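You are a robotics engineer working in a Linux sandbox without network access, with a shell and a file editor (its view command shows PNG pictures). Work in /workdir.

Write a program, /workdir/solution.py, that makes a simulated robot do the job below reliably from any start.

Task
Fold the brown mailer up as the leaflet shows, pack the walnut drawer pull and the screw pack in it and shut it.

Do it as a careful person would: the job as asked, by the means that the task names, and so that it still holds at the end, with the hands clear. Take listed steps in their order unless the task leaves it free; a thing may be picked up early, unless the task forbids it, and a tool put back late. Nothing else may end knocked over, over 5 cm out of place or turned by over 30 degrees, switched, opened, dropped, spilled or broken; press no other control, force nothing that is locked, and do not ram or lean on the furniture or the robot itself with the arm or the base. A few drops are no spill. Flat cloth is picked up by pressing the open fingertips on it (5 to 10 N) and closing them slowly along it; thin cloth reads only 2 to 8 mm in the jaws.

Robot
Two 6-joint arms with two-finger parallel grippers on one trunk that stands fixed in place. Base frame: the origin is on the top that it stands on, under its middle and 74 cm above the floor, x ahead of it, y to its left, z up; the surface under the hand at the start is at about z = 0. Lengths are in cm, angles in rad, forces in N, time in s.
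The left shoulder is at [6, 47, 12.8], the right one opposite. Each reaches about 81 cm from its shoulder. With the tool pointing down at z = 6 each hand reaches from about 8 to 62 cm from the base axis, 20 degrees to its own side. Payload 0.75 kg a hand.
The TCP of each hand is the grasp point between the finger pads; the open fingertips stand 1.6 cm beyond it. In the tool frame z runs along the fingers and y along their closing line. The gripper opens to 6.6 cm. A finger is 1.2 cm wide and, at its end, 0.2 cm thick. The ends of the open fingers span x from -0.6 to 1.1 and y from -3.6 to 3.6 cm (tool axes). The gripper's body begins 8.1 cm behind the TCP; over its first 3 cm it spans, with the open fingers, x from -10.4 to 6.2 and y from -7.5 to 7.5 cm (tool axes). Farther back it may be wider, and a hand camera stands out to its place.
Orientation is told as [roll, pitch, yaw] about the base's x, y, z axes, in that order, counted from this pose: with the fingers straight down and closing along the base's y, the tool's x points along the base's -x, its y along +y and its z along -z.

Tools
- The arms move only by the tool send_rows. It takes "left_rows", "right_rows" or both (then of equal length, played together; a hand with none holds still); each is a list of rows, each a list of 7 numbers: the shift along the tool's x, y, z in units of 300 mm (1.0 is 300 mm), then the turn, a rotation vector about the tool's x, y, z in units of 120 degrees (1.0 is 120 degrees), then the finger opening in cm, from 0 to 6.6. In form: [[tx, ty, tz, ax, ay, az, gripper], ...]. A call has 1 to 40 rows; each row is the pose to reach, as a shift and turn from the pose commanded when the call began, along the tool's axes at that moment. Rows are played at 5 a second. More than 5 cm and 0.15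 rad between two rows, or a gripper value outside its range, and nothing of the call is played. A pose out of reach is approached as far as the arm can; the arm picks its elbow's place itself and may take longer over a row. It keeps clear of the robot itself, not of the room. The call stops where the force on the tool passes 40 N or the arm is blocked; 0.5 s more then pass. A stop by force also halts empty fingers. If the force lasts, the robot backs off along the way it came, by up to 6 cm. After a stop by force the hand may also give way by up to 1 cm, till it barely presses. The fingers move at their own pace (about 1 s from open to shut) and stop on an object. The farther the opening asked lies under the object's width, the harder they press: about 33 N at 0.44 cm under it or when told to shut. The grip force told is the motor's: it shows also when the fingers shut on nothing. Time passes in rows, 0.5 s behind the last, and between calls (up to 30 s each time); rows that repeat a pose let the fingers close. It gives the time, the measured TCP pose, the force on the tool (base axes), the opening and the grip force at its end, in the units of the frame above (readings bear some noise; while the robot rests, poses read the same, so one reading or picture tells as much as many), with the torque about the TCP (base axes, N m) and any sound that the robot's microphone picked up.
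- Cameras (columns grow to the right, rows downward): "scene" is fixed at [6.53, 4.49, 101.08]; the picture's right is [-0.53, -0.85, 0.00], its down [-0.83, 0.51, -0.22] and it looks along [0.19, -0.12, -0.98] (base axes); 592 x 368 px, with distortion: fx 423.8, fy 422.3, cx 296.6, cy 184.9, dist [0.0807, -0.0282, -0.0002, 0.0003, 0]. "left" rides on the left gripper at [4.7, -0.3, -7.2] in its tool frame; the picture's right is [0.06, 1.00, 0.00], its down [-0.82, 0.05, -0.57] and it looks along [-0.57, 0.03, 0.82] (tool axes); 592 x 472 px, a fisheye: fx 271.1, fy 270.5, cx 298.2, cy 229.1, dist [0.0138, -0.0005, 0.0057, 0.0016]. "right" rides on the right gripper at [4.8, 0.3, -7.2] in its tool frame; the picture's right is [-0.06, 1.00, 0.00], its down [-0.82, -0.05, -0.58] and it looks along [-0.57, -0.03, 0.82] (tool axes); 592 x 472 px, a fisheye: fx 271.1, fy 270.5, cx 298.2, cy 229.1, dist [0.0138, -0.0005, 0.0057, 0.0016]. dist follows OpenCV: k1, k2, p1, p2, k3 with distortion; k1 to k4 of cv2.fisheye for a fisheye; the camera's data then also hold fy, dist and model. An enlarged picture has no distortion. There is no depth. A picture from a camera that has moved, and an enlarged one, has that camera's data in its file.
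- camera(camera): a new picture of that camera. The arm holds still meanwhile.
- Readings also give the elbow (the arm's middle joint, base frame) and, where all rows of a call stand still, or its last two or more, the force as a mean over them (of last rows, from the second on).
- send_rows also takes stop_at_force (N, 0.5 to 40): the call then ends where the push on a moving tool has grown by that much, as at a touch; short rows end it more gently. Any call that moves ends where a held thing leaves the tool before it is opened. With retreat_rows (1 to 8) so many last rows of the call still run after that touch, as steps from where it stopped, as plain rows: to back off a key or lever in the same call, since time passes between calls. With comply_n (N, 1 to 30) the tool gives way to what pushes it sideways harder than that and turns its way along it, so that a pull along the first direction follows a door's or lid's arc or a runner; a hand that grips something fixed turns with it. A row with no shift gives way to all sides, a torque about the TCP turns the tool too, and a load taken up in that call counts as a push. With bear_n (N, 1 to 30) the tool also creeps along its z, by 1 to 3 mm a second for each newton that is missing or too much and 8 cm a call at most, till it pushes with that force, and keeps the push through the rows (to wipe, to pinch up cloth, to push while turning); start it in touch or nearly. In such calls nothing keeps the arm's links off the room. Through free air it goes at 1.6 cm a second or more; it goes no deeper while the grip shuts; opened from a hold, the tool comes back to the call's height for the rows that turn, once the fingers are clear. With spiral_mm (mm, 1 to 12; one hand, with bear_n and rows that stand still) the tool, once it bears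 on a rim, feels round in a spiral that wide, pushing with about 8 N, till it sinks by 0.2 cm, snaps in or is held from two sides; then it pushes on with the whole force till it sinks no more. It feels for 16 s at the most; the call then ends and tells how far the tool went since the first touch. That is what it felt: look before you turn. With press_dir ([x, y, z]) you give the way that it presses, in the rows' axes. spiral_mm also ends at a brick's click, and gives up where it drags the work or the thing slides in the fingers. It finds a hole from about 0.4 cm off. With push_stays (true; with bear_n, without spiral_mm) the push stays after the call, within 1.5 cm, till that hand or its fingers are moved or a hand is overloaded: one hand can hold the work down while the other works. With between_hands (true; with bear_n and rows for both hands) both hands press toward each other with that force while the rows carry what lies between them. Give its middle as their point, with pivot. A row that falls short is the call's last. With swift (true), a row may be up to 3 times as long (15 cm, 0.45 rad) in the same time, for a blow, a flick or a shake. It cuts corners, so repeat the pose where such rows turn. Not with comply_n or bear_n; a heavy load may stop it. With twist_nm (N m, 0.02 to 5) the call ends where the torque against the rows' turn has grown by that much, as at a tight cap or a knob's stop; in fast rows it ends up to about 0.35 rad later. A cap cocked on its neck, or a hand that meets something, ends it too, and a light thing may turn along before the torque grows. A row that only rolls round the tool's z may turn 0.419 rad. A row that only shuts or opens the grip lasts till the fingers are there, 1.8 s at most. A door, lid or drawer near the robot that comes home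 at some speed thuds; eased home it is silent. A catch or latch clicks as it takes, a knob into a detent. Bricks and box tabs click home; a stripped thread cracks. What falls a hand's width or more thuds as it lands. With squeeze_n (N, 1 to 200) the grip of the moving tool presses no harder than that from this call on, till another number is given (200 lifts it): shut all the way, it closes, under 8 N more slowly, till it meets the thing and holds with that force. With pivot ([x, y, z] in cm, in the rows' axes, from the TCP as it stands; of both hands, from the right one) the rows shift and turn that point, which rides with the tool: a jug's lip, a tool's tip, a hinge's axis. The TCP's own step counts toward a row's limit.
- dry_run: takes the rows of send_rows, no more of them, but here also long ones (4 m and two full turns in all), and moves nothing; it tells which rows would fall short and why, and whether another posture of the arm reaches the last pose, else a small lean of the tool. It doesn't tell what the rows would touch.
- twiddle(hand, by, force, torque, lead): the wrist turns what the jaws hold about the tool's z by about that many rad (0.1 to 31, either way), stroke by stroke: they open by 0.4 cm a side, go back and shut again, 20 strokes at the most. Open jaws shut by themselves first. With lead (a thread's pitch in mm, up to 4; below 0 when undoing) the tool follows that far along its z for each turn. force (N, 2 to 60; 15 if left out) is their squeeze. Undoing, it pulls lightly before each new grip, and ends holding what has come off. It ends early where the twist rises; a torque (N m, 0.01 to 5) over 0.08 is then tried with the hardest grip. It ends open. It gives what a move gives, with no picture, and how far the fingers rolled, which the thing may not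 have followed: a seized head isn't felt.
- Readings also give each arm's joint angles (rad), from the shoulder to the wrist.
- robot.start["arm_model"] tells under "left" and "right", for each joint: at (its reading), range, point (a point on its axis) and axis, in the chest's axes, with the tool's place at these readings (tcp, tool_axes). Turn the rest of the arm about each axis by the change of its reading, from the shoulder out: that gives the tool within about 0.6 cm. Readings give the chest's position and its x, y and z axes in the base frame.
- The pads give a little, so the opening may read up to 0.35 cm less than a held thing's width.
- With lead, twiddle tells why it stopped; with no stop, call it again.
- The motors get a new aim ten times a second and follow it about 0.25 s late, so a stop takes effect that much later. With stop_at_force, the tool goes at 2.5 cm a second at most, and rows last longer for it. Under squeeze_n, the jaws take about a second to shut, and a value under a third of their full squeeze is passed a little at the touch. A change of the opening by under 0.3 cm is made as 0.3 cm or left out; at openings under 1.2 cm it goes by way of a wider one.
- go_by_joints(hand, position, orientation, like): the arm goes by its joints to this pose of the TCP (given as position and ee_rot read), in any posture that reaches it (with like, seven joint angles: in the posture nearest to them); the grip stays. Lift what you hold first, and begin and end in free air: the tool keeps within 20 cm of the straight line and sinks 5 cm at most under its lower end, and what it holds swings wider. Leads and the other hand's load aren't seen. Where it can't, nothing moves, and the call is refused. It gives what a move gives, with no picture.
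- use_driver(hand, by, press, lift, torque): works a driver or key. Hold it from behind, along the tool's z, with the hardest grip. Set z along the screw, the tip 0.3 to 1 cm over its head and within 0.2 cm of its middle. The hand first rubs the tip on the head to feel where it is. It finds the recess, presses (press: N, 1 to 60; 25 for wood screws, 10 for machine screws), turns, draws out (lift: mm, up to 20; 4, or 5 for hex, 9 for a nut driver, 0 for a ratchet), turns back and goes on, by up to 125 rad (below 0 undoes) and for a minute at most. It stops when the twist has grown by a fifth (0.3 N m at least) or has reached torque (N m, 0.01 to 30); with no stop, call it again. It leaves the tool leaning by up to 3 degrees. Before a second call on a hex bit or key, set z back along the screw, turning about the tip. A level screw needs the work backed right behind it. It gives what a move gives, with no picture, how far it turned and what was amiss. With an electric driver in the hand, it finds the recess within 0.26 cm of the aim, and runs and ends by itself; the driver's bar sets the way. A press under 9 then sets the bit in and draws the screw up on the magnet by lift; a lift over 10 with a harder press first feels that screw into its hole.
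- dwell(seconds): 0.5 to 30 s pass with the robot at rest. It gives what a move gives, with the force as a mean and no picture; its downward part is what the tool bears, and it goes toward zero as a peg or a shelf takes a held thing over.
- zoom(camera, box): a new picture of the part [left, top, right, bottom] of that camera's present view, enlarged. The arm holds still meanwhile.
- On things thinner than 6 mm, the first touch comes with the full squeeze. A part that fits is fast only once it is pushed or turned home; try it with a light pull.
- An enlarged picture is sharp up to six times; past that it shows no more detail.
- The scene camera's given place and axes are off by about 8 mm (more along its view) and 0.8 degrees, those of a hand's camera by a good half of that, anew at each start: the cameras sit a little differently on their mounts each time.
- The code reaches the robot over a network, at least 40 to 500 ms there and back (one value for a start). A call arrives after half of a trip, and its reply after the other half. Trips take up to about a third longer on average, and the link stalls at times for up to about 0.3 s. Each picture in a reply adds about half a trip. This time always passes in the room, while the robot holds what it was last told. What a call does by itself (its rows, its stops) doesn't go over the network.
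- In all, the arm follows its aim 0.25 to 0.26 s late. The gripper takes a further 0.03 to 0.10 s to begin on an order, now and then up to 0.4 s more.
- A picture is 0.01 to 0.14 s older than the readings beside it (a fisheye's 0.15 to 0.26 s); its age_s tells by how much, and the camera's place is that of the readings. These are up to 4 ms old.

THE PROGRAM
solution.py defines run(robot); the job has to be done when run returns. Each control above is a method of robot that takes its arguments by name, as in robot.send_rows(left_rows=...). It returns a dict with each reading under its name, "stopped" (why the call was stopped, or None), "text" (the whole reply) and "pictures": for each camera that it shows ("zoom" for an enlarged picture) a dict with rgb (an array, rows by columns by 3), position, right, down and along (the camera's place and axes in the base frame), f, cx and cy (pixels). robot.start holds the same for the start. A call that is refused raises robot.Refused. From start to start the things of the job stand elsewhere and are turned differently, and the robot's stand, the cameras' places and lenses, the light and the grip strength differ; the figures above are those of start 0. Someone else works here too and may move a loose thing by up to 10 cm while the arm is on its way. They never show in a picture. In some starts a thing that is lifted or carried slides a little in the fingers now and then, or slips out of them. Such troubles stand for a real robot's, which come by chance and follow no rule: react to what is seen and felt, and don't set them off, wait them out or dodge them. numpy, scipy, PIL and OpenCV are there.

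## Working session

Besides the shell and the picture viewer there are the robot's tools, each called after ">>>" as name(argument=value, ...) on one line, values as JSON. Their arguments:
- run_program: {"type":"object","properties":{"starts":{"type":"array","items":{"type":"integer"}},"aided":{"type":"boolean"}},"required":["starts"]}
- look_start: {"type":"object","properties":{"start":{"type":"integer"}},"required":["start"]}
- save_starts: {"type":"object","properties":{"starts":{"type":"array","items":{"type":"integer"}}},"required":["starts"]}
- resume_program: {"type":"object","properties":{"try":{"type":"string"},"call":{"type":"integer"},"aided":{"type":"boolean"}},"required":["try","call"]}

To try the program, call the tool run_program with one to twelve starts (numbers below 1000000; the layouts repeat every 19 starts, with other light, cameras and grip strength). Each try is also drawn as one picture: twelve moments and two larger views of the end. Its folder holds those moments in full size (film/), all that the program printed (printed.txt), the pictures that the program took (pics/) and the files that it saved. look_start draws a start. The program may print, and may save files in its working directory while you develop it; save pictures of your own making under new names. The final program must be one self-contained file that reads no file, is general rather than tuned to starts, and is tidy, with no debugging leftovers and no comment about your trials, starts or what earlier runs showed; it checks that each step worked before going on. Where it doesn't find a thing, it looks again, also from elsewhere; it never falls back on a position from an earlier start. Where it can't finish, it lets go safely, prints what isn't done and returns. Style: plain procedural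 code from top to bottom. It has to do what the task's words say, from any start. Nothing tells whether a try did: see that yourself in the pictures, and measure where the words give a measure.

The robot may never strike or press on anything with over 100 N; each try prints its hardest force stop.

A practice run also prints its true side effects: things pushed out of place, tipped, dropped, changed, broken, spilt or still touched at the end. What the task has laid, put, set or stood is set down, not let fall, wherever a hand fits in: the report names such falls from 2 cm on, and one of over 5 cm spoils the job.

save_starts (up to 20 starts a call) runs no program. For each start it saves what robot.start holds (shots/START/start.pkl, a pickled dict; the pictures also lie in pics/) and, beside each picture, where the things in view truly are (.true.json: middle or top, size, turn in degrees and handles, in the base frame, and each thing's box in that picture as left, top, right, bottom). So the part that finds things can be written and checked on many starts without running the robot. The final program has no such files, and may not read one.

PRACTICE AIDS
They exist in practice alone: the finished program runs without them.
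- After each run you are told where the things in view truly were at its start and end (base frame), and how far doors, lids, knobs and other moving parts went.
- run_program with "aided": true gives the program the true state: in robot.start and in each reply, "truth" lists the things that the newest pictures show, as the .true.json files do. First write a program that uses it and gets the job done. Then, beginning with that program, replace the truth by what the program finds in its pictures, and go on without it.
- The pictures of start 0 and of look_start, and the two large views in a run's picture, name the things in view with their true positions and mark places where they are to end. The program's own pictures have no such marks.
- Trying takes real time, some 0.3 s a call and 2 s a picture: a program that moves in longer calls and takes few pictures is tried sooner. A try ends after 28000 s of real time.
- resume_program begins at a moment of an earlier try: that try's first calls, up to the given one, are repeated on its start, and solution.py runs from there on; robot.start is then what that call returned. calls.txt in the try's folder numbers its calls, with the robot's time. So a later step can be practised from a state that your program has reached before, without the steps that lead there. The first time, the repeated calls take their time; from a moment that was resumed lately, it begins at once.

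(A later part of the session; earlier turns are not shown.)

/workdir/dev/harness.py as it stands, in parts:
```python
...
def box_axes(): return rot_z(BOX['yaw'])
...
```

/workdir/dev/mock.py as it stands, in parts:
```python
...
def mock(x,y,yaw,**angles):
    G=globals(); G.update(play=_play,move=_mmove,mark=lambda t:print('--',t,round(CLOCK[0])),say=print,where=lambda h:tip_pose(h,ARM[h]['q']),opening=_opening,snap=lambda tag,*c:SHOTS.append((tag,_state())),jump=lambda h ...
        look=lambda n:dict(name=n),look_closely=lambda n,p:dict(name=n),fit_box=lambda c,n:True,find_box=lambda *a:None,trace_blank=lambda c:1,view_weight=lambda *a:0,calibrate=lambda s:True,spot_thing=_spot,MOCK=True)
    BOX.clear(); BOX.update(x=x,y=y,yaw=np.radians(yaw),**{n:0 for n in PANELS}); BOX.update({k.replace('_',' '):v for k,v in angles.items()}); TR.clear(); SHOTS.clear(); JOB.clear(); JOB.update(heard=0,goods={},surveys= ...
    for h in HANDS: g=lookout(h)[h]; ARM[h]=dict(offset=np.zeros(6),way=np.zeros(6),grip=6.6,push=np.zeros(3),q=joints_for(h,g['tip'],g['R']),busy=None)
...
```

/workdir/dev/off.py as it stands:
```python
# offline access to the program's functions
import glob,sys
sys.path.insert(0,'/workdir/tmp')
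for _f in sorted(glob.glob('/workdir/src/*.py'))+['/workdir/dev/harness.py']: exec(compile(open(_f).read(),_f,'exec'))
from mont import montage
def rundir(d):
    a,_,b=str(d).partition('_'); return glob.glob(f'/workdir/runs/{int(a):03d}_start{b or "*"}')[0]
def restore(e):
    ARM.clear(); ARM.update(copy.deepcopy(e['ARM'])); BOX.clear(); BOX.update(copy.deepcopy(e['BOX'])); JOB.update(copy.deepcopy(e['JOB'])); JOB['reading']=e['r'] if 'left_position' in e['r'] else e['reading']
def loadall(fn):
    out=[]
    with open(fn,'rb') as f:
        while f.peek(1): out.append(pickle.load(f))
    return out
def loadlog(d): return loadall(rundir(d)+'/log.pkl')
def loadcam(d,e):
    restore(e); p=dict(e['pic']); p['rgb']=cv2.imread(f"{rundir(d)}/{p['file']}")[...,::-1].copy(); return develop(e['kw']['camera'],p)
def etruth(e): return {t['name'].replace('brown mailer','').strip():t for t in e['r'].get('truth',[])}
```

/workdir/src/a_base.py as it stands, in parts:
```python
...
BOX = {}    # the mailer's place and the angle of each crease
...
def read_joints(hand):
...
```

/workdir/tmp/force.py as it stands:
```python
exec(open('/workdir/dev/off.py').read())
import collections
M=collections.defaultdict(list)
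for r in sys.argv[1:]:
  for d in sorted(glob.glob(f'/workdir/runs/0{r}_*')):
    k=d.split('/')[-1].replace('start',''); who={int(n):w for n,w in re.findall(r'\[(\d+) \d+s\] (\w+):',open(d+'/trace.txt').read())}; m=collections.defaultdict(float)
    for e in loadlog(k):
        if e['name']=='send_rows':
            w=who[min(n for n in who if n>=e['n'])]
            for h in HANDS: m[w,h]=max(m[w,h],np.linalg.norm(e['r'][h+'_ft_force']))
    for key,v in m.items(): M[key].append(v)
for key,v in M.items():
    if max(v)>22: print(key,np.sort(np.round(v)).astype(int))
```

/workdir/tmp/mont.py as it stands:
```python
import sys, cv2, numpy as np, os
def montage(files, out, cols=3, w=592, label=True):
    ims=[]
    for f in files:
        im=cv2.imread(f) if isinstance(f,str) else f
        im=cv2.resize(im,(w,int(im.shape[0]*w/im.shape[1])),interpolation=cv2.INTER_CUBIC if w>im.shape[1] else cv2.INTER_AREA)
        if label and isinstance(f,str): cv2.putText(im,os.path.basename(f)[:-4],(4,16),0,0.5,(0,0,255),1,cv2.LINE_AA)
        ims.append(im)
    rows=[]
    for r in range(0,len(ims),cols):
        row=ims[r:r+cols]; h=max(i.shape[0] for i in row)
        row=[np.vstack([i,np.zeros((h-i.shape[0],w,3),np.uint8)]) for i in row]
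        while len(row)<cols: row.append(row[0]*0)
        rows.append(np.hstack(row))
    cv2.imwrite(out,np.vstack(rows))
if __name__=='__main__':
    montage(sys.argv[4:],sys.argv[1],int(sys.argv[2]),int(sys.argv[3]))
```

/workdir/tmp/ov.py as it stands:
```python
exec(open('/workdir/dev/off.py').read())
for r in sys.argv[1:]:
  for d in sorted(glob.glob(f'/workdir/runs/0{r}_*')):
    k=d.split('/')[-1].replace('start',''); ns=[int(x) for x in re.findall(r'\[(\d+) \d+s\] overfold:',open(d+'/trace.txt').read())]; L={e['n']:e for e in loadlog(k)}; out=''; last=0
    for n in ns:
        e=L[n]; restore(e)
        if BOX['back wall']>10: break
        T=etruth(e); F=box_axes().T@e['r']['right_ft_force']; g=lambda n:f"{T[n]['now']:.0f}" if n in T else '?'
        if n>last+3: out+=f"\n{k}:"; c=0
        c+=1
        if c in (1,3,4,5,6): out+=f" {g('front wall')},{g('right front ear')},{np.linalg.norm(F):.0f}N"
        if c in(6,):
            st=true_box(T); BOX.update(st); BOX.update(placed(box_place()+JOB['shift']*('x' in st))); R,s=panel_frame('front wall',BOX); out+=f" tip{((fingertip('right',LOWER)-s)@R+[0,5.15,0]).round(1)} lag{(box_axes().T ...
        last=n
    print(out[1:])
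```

```bash
cd /workdir && ls runs/061*; cat runs/061*/printed.txt | head -60; grep -n -A14 "overfold" runs/060_start71/trace.txt | head -50 | cut -c1-260
```

```text
calls.txt
film
film.png
log.pkl
notes.txt
p
pics
printed.txt
solution.py
trace.txt
78:[123 245s] overfold: fw=74 rfe=5 | 18.6,-0.1,-89 | l[-1  1  1] r[ 0 -5 -1]
79:[124 246s] overfold: fw=85 | 18.6,0.0,-89 | l[-1  1  1] r[ 0 -9  0]
80:[125 247s] overfold: fw=111 | 18.6,0.0,-89 | l[-1  1  1] r[ -3 -10   3]
81:[126 248s] overfold: fw=129 rfe=1 | 18.6,-0.1,-89 | l[-1  2  1] r[ -4 -10   3]
82:[127 250s] overfold: fw=142 lfe=-13 rfe=-14 | 18.6,-0.1,-89 | l[-1  2  1] r[-6 -6  9]
83:[128 251s] overfold: fw=146 lfe=-26 rfe=-26 | 18.6,0.0,-89 | l[-1  2  1] r[-7  0 12]
84:[130 267s] overfold: lfe=-28 rfe=-28 | 18.6,0.0,-89 | l[-1  2  1] r[-6 -1 10]
85:[131 270s] overfold: fw=88 lfe=-13 rfe=-9 | 18.6,0.0,-89 | l[-1  2  0] r[0 0 1]
86-[134 278s] withdraw:  | 18.6,0.0,-89 | l[-1  2  0] r[1 0 0]
87-[136 278s] see fold_front_wall d[ 0  0 -1] fw=87/88 rfe=-9/-9
88-[136 278s] MARK 4 the front wall: fw=88 lfe=-13 rfe=-9 | 18.6,0.0,-89 | l[-1  2  0] r[1 0 0]
89-[137 283s] unpin:  | 18.6,-0.1,-89 | l[-1  2  0] r[2 0 1]
90-[138 286s] pin:  | 18.6,-0.1,-89 | l[-1  0  0] r[1 0 2]
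91-[140 286s] see pin d[-1  1 -1]
92-[141 292s] pry:  | 18.6,-0.1,-89 | l[-2  0  0] r[0 1 1]
93-[142 293s] pry:  | 18.6,-0.1,-89 | l[-2  0  0] r[0 1 3]g6.43
94-[143 295s] pry:  | 18.6,-0.1,-89 | l[-2  0  0] r[ 1  0 -1]
95-[144 297s] pry:  | 18.6,-0.1,-89 | l[-2  0  0] r[ 2  1 -1]
96-[145 298s] pry:  | 18.6,-0.1,-89 | l[-2  0  0] r[ 3  1 -1]
97-[146 303s] pry: rlw=36 | 18.5,0.2,-89 | l[-3  0  0] r[ 2 -2 -4]
98-[147 305s] pry: rlw=15 | 18.5,0.2,-89 | l[-3  0  0] r[0 1 1]
99-[148 309s] withdraw:  | 18.5,0.2,-89 | l[-3  0  0] r[ 2  1 -1]
--
111:[164 363s] overfold: bw=75 liw=2 low=2 lwt=2 | 18.4,0.7,-89 t6 | l[-1  0  0] r[ 2  4 -1]
112:[165 365s] overfold: bw=92 low=-0 lwt=-1 l=3 | 18.3,0.6,-89 | l[-1  0  0] r[2 6 1]
113:[166 366s] overfold: bw=111 | 18.3,0.6,-89 | l[-1  0  0] r[1 8 3]
114:[167 368s] overfold: bw=132 | 18.3,0.6,-89 | l[-1  0  0] r[0 4 2]
115:[168 369s] overfold: bw=139 lbe=-4 l=10 rbe=-4 | 18.3,0.6,-89 | l[-1  0  0] r[-1  5  9]
116:[169 370s] overfold: bw=142 lbe=-10 rbe=-10 | 18.3,0.6,-89 | l[-1  0  0] r[-3  4 12]
117:[171 386s] overfold: bw=148 fw=85 lbe=-28 l=7 rbe=-28 rlw=12 | 18.3,0.7,-89 | l[-1  0  0] r[-3  1  7]
118:[172 391s] overfold: bw=88 lbe=-13 l=2 rbe=-13 | 18.3,0.7,-89 | l[-1  0  0] r[-1  1  2]
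119-[173 395s] withdraw:  | 18.3,0.7,-89 | l[-1  0  0] r[0 0 0]
120-[175 395s] see fold_back_wall d[ 0  0 -1] bw=89/88 rbe=-14/-13 rlw=12/12
121-[176 404s] bend_wing:  | 18.4,0.7,-89 | l[-1  0  0] r[0 2 0]g0.19
122-[177 409s] bend_wing: low=-3 lwt=1 rlw=-2 | 18.4,0.7,-89 t1 | l[-1  0  0] r[1 2 1]g0.19
123-[178 412s] bend_wing: low=-1 | 18.4,0.7,-89 | l[-1  0  0] r[-1  0  0]
124-[179 414s] withdraw:  | 18.4,0.7,-89 | l[-1  0  0] r[ 0  0 -2]
125-[181 414s] see fold_back_wall d[-1  0 -1] bw=88/88 rbe=-14/-13 rlw=-2/-2
126-[181 414s] MARK 5  the back wall: bw=88 fw=85 lbe=-13 lfe=-13 rbe=-13 rlw=-2 | 18.4,0.7,-89 | l[-1  0  0] r[ 0  0 -2]
127-[183 414s] see fold_ears d[-1  0 -1] rfe=-8/-9 rbe=-14/-13
128-[187 439s] fold_ear: rfe=129 | 18.4,0.7,-89 | l[-1  0  0] r[ 1 -1 -2]
129-[188 441s] fold_ear: fw=83 rfe=93 | 18.4,0.7,-89 | l[-1  0  0] r[-1  2  0]
130-[191 447s] withdraw:  | 18.4,0.7,-89 | l[-1  0  0] r[-1 -1  1]
131-[193 447s] see fold_ears d[-1  0 -1] rfe=92/93 fw=82/83
132-[197 467s] fold_ear: bw=83 rbe=129 | 18.4,0.7,-89 | l[-1  0  0] r[1 2 1]
```

```bash
cd /workdir && cat runs/061*/notes.txt | head -40 | cut -c1-400; cat > tmp/ov2.py <<'E'
exec(open('/workdir/dev/off.py').read())
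np.set_printoptions(suppress=True,linewidth=200)
for r in sys.argv[1:]:
  for d in sorted(glob.glob(f'/workdir/runs/0{r}_*')):
    k=d.split('/')[-1].replace('start',''); ns=[int(x) for x in re.findall(r'\[(\d+) \d+s\] overfold:',open(d+'/trace.txt').read())]; L={e['n']:e for e in loadlog(k)}; out=k+':'
    for n in ns:
        e=L[n]; restore(e)
        if BOX['back wall']>10: break
        F=box_axes().T@e['r']['left_ft_force']
        out+=' '+','.join(f'{x:.0f}' for x in F)
    print(out,'q',read_joints('left').round(2))
E
python3 tmp/ov2.py 58 60; python3 tmp/force.py 58 60
```

```text
clock: 249.8
left_position: [22.07, 2.39, 2.19]
left_ee_rot: [-0.075, -0.524, -1.725]
left_ft_force: [-1.4, 1.8, 2.0]
left_moment: [-0.01, -0.21, 0.06]
left_gripper_width: 4.56
left_gripper_force: 0.1
left_joint angles: [1.072, 0.38, 0.0, 1.878, 0.681, 0.611, -1.185]
left_elbow: [14.0, 32.4, 38.49]
right_position: [13.48, -5.59, 6.44]
right_ee_rot: [0.969, 0.412, -0.929]
right_ft_force: [-3.2, 6.3, -1.7]
right_moment: [-0.07, 0.23, 0.06]
right_gripper_width: 1.1
right_gripper_force: 0.2
right_joint angles: [1.677, 0.168, 0.0, 2.363, 1.236, -0.677, 1.372]
right_elbow: [4.91, -36.21, 41.38]
left joints allow a turn about the tool's z of: [1.745, -4.189]
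right joints allow a turn about the tool's z of: [1.571, -4.363]
chest position: [0.0, -0.01, 12.81]
chest axes: [[1.0, 0.0, 0.0], [0.0, 1.0, 0.0], [0.0, 0.0, 1.0]]
stops so far: 1, the hardest at 40 N
stopped in row 2 (left hand): the force on the tool passed its limit at 40 N (the readings are from after the stop); the commanded pose is now the measured one
{'fw': 117.5, 'bw': 0.0, 'l': -0.0, 'tf': -0.0, 'lfe': -0.0, 'lbe': 0.7, 'llw': 0.4, 'low': 0.4, 'lwt': -0.0, 'liw': -0.0, 'rfe': 2.7, 'rbe': 0.3, 'rlw': 0.2, 'row': 0.0, 'rwt': 1.2, 'riw': -0.0, 'x': 18.2, 'y': np.float64(-1.6057029118347832)}
[ 5.13 -3.64  4.18] [ 4.97 -2.9   4.98] [-0.98  6.02  0.64] [-2.07  1.59  0.64]
058_19: 5,1,19 4,2,19 3,2,19 2,2,21 3,2,19 4,2,20 3,1,20 3,2,20 q [-0.91 -0.03  2.48 -0.81  0.58  1.73]
058_26: 5,1,18 4,1,20 4,2,18 4,1,18 6,2,20 4,2,19 2,3,20 3,2,20 q [-0.88 -0.01  2.45 -0.85  0.64  1.8 ]
058_40: 6,2,20 6,3,20 6,2,20 5,2,20 6,3,19 6,3,20 5,3,19 3,2,20 q [-0.89 -0.02  2.47 -0.83  0.61  1.8 ]
058_46: 6,3,19 6,2,18 6,2,19 7,3,18 7,2,18 7,2,17 5,3,18 5,3,17 4,1,19 4,2,19 4,2,18 5,1,18 5,2,18 5,1,18 4,2,18 4,1,19 q [-0.96 -0.01  2.47 -0.74  0.58  1.7 ]
058_53: 6,1,21 5,1,21 4,2,22 3,1,23 5,2,21 3,2,22 3,1,21 3,1,21 q [-0.92  0.    2.45 -0.81  0.57  1.72]
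058_56: 4,1,18 4,3,19 4,1,19 4,2,18 5,2,18 4,1,19 4,1,18 3,-0,19 q [-0.88  0.01  2.44 -0.81  0.65  1.85]
058_57: 4,1,19 4,2,19 3,1,18 4,1,19 5,2,19 4,2,19 4,1,20 3,2,19 q [-0.91 -0.01  2.45 -0.8   0.59  1.75]
058_58: 4,2,19 6,2,20 5,3,20 6,2,19 5,3,18 4,2,19 4,1,19 3,1,20 q [-0.94 -0.02  2.48 -0.81  0.57  1.7 ]
058_59: 6,2,21 6,1,20 7,3,22 5,3,21 7,3,20 5,3,20 5,2,20 5,1,20 q [-0.9  -0.02  2.47 -0.83  0.6   1.78]
058_60: 6,2,20 6,2,19 7,3,18 6,2,18 5,3,18 4,3,18 5,2,18 4,1,19 q [-0.9  -0.03  2.49 -0.8   0.59  1.8 ]
058_61: 7,3,20 6,2,18 7,3,19 7,2,18 6,2,19 6,2,20 5,2,19 4,1,19 q [-0.9  -0.01  2.46 -0.8   0.62  1.76]
058_62: 6,3,19 6,3,19 6,2,19 5,2,18 3,1,17 2,0,18 2,1,19 2,1,20 q [-0.88 -0.01  2.45 -0.84  0.67  1.81]
060_108: 7,1,18 6,0,18 6,2,18 6,1,18 6,2,19 7,1,18 5,1,18 4,1,20 q [-0.91 -0.01  2.46 -0.8   0.61  1.74]
060_117: 4,2,19 4,3,18 4,3,18 4,2,18 5,2,18 4,2,18 4,2,18 4,1,18 q [-0.9  -0.05  2.52 -0.81  0.58  1.81]
060_65: 4,1,19 4,2,18 4,2,19 3,2,19 5,2,19 4,3,19 4,1,19 3,2,20 3,1,20 3,0,19 2,1,19 3,2,19 3,3,20 2,3,20 3,3,20 2,1,20 2,1,20 2,2,20 2,1,19 2,2,20 3,1,20 2,2,20 1,0,19 0,2,20 q [-0.93  0.01  2.45 -0.74  0.62  1.75]
060_70: 5,3,20 4,3,20 5,2,21 6,3,21 5,2,20 4,3,21 4,1,21 3,2,20 q [-0.9  -0.    2.45 -0.79  0.62  1.72]
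060_71: 3,1,20 3,1,21 3,1,20 3,0,21 2,2,22 2,1,20 4,1,21 2,1,21 q [-0.9   0.01  2.43 -0.81  0.63  1.65]
060_75: 4,2,20 4,3,20 4,2,20 4,3,19 8,4,18 7,4,18 7,3,18 6,3,18 q [-0.91 -0.    2.45 -0.81  0.63  1.81]
060_77: 3,1,20 3,1,20 2,2,21 2,3,21 2,2,21 2,1,20 2,2,20 2,2,20 q [-0.89  0.01  2.44 -0.77  0.64  1.77]
060_79: 6,2,16 6,2,18 7,2,16 8,2,17 6,1,17 6,3,17 5,2,19 4,1,18 q [-0.91 -0.04  2.51 -0.8   0.56  1.76]
060_84: 6,4,19 6,2,19 7,4,18 6,2,19 6,3,18 5,3,18 4,1,20 3,2,19 q [-0.96 -0.    2.46 -0.74  0.59  1.71]
060_89: 4,0,21 4,1,21 3,1,21 4,1,23 5,2,20 4,3,21 4,2,21 4,1,20 q [-0.91 -0.02  2.47 -0.81  0.61  1.73]
060_90: 4,1,20 5,0,19 5,1,19 4,0,20 4,1,20 5,1,19 5,1,19 4,1,20 q [-0.88  0.01  2.43 -0.8   0.66  1.69]
060_98: 2,-0,22 2,-0,22 2,-0,22 0,0,23 2,0,22 1,1,22 0,-1,22 1,-0,21 q [-0.87 -0.    2.46 -0.79  0.62  1.84]
('withdraw', 'left') [21 22 22 23 23 23 23 23 23 23 24 24 24 24 24 24 24 24 25 25 25 25 26 26]
('withdraw', 'right') [21 21 22 22 22 22 22 22 22 23 23 23 23 23 23 23 24 24 24 24 24 25 25 25]
('pin', 'left') [19 20 21 21 21 22 22 22 22 22 22 23 23 23 24 24 24 24 24 25 25 25 26 26]
('pin', 'right') [20 21 21 23 23 23 23 24 24 24 24 24 25 25 25 25 25 25 25 26 27 27 28 29]
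('pry', 'left') [21 21 22 22 22 22 23 23 23 23 23 23 23 23 23 23 23 24 24 24 24 24 24 25]
('pry', 'right') [12 13 14 14 14 15 16 16 17 17 18 18 19 19 19 20 20 20 21 21 21 21 21 30]
('plough', 'left') [20 20 20 20 21 21 21 21 21 22 22 22 22 22 23 23 23 23 23 23 23 24 24 25]
('raise_front_wall', 'left') [20 21 21 22 22 22 22 22 22 22 23 23 23 23 23 23 23 23 24 24 24 25 25 26]
('flatten_ear', 'left') [20 20 20 20 21 21 21 21 21 22 22 22 22 22 23 23 23 23 23 24 24 24 24 25]
('overfold', 'left') [20 20 21 21 21 21 22 22 22 22 22 23 24 24 24 24 24 25 25 25 26 26 26 26]
('raise_back_wall', 'left') [19 19 19 19 19 20 20 20 20 20 21 21 21 21 21 21 21 21 21 21 21 22 22 23]
('bend_wing', 'left') [20 20 21 21 21 22 22 22 22 23 23 23 23 23 23 24 24 24 24 25 25 25 25 26]
('bend_wing', 'right') [20 20 21 21 21 22 22 22 22 22 22 22 22 22 22 23 23 23 23 23 23 23 24 25]
('fold_ear', 'left') [20 20 21 21 21 22 22 22 22 23 23 23 24 24 24 24 24 24 24 25 25 26 26 26]
('fold_ear', 'right') [20 20 20 21 21 21 21 21 21 21 21 22 22 22 22 22 22 23 23 23 23 25 25 27]
('raise_side', 'right') [18 18 20 20 21 21 21 21 21 22 22 22 22 22 22 23 23 23 23 23 23 23 24 24]
('roll_over', 'left') [19 20 20 20 20 20 20 21 21 21 21 21 21 21 22 22 22 22 22 22 22 23 23 25]
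('roll_over', 'right') [21 21 21 22 22 22 22 22 22 23 23 23 23 23 23 23 24 24 24 24 24 25 26 26]
('crease_flap', 'right') [20 21 21 21 21 21 22 22 22 22 22 23 23 23 23 23 23 24 24 24 24 25 25 26]
('pinch_wing', 'left') [18 18 19 20 20 20 20 20 20 20 20 20 20 20 21 21 21 21 21 22 22 22 23 23]
('pinch_wing', 'right') [20 20 21 21 21 22 22 22 22 22 22 22 22 23 23 23 23 23 23 23 23 24 24 25]
```

```bash
cd /workdir && python3 tmp/ov.py 58 60 | cut -c1-200; grep -n "see fold_front_wall" runs/060_start65/trace.txt runs/058_start46/trace.txt | cut -c1-160
```

```text
058_19: 74,5,7N 112,5,8N 133,0,5N 142,-13,16N 146,-24,15N tip[ 5.5 -4.9 -0.6] lag[ 1.   0.3 -1.3] F[-4. -2. 14.]
058_26: 75,5,6N 111,5,7N 132,0,7N 142,-16,11N 146,-25,14N tip[ 5.5 -4.9 -0.5] lag[ 0.9  0.2 -1.3] F[-4. -1. 14.]
058_40: 77,6,7N 113,5,5N 132,0,5N 142,-12,13N 146,-25,16N tip[ 5.6 -4.9 -0.6] lag[ 1.   0.2 -1.5] F[-3. -1. 15.]
058_46: 71,4,6N 108,4,6N 127,1,5N 141,-12,10N 143,-19,10N tip[ 5.5 -4.9 -0.3] lag[ 0.9  0.1 -1.1] F[-4.  1. 10.]
058_46: 86,-2,5N 109,-2,6N 127,-2,6N 142,-14,11N 145,-23,10N tip[ 5.4 -4.7 -0.3] lag[ 0.7  0.2 -1. ] F[-3. -1. 10.]
058_53: 70,5,8N 109,5,5N 128,1,6N 141,-10,14N 144,-21,13N tip[ 5.4 -5.  -0.4] lag[ 1.   0.2 -1.3] F[-5.  0. 12.]
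058_56: 76,5,7N 113,5,6N 133,0,4N 140,-10,12N 145,-22,15N tip[ 5.6 -4.8 -0.5] lag[ 1.   0.2 -1.4] F[-2. -1. 15.]
058_57: 75,3,7N 113,3,6N 132,0,5N 143,-15,13N 146,-25,16N tip[ 5.5 -4.9 -0.6] lag[ 0.9  0.1 -1.4] F[-3.  0. 16.]
058_58: 74,6,7N 110,6,7N 134,0,6N 142,-12,13N 145,-23,14N tip[ 5.4 -4.7 -0.7] lag[ 1.1  0.4 -1.4] F[-3. -1. 13.]
058_59: 77,4,7N 114,4,6N 133,0,4N 142,-13,13N 145,-24,16N tip[ 5.6 -4.8 -0.6] lag[ 0.9  0.3 -1.3] F[-2. -1. 16.]
058_60: 71,4,6N 109,4,6N 129,1,6N 141,-10,14N 144,-20,16N tip[ 5.6 -4.9 -0.4] lag[ 0.8 -0.1 -1.5] F[-2.  0. 16.]
058_61: 70,6,7N 107,6,6N 125,1,7N 142,-12,18N 146,-25,14N tip[ 5.6 -5.2 -0.3] lag[ 0.7 -0.3 -1.3] F[-1.  1. 14.]
058_62: 79,5,8N 114,4,6N 135,-0,7N 144,-18,15N 147,-27,13N tip[ 5.7 -4.7 -0.7] lag[ 0.7  0.3 -1.1] F[ 1. -1. 13.]
060_108: 71,6,7N 108,6,7N 123,2,6N 141,-10,15N 146,-26,15N tip[ 5.5 -4.9 -0.5] lag[ 0.8 -0.2 -1.4] F[-2.  1. 15.]
060_117: 72,4,6N 109,4,5N 130,0,7N 142,-13,15N 145,-24,14N tip[ 5.4 -4.9 -0.4] lag[ 0.8 -0.  -1.2] F[-0. -0. 14.]
060_65: 67,4,8N 105,4,6N 126,1,7N 140,-8,13N 143,-18,13N tip[ 5.4 -5.1 -0.2] lag[ 0.8 -0.3 -1.2] F[-5.  2. 12.]
060_65: 86,-4,5N 105,-4,5N 125,-4,6N 142,-14,12N 144,-21,12N tip[ 5.4 -5.2 -0.1] lag[ 0.6 -0.6 -1.2] F[-3.  1. 12.]
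060_65: 86,-4,5N 107,-4,4N 128,-4,8N 143,-15,13N 145,-24,13N tip[ 5.2 -5.1 -0.1] lag[ 0.7 -0.4 -1.3] F[-2.  2. 13.]
060_70: 69,5,8N 108,5,7N 126,1,7N 141,-12,11N 145,-22,14N tip[ 5.5 -5.1 -0.5] lag[ 0.8 -0.  -1.4] F[-1.  0. 14.]
060_71: 74,5,7N 111,5,5N 129,1,6N 142,-14,17N 146,-26,13N tip[ 5.6 -4.9 -0.5] lag[ 0.7 -0.  -1.2] F[-1.  0. 13.]
060_75: 77,4,7N 113,4,5N 134,-0,6N 141,-11,14N 145,-22,13N tip[ 5.6 -4.7 -0.6] lag[ 0.6  0.3 -1.2] F[ 1. -1. 13.]
060_77: 72,5,6N 113,4,7N 131,0,6N 143,-18,14N 147,-28,15N tip[ 5.5 -5.1 -0.5] lag[ 0.9  0.  -1.3] F[-1.  0. 14.]
060_79: 71,5,6N 108,5,7N 124,2,6N 141,-11,15N 144,-21,13N tip[ 5.5 -4.8 -0.4] lag[ 0.8 -0.3 -1.2] F[-2.  2. 13.]
060_84: 69,4,6N 107,4,6N 125,1,6N 140,-9,12N 143,-18,12N tip[ 5.5 -5.1 -0.2] lag[ 0.8 -0.  -1.2] F[-3.  1. 12.]
060_89: 72,5,7N 110,5,6N 125,2,8N 140,-9,13N 143,-19,14N tip[ 5.5 -4.9 -0.4] lag[ 0.8 -0.2 -1.4] F[-3.  1. 13.]
060_90: 73,6,8N 110,6,6N 132,0,5N 141,-12,14N 145,-24,12N tip[ 5.6 -4.8 -0.5] lag[ 0.9  0.5 -1.1] F[-4. -0. 12.]
060_98: 72,4,7N 110,4,5N 130,1,7N 141,-12,16N 145,-24,15N tip[ 5.4 -5.  -0.4] lag[ 0.8 -0.1 -1.1] F[-1. -1. 15.]
runs/060_start65/trace.txt:74:[117 230s] see fold_front_wall d[-1  1  0] fw=42/41 rfe=4/4
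runs/060_start65/trace.txt:87:[137 285s] see fold_front_wall d[-1  1  1] fw=85/86 rfe=-3/-4
runs/060_start65/trace.txt:97:[153 330s] see fold_front_wall d[-1  1  1] fw=85/86 rfe=-3/-4
runs/060_start65/trace.txt:107:[169 376s] see fold_front_wall d[-1  2  1] fw=87/88 rfe=-11/-12
runs/058_start46/trace.txt:80:[127 248s] see fold_front_wall d[-1  1  1] fw=44/43 rfe=2/3
runs/058_start46/trace.txt:93:[147 301s] see fold_front_wall d[-1  1  1] fw=85/86 rfe=-2/-2
runs/058_start46/trace.txt:103:[163 346s] see fold_front_wall d[-1  1  1] fw=86/87 rfe=-7/-7
```

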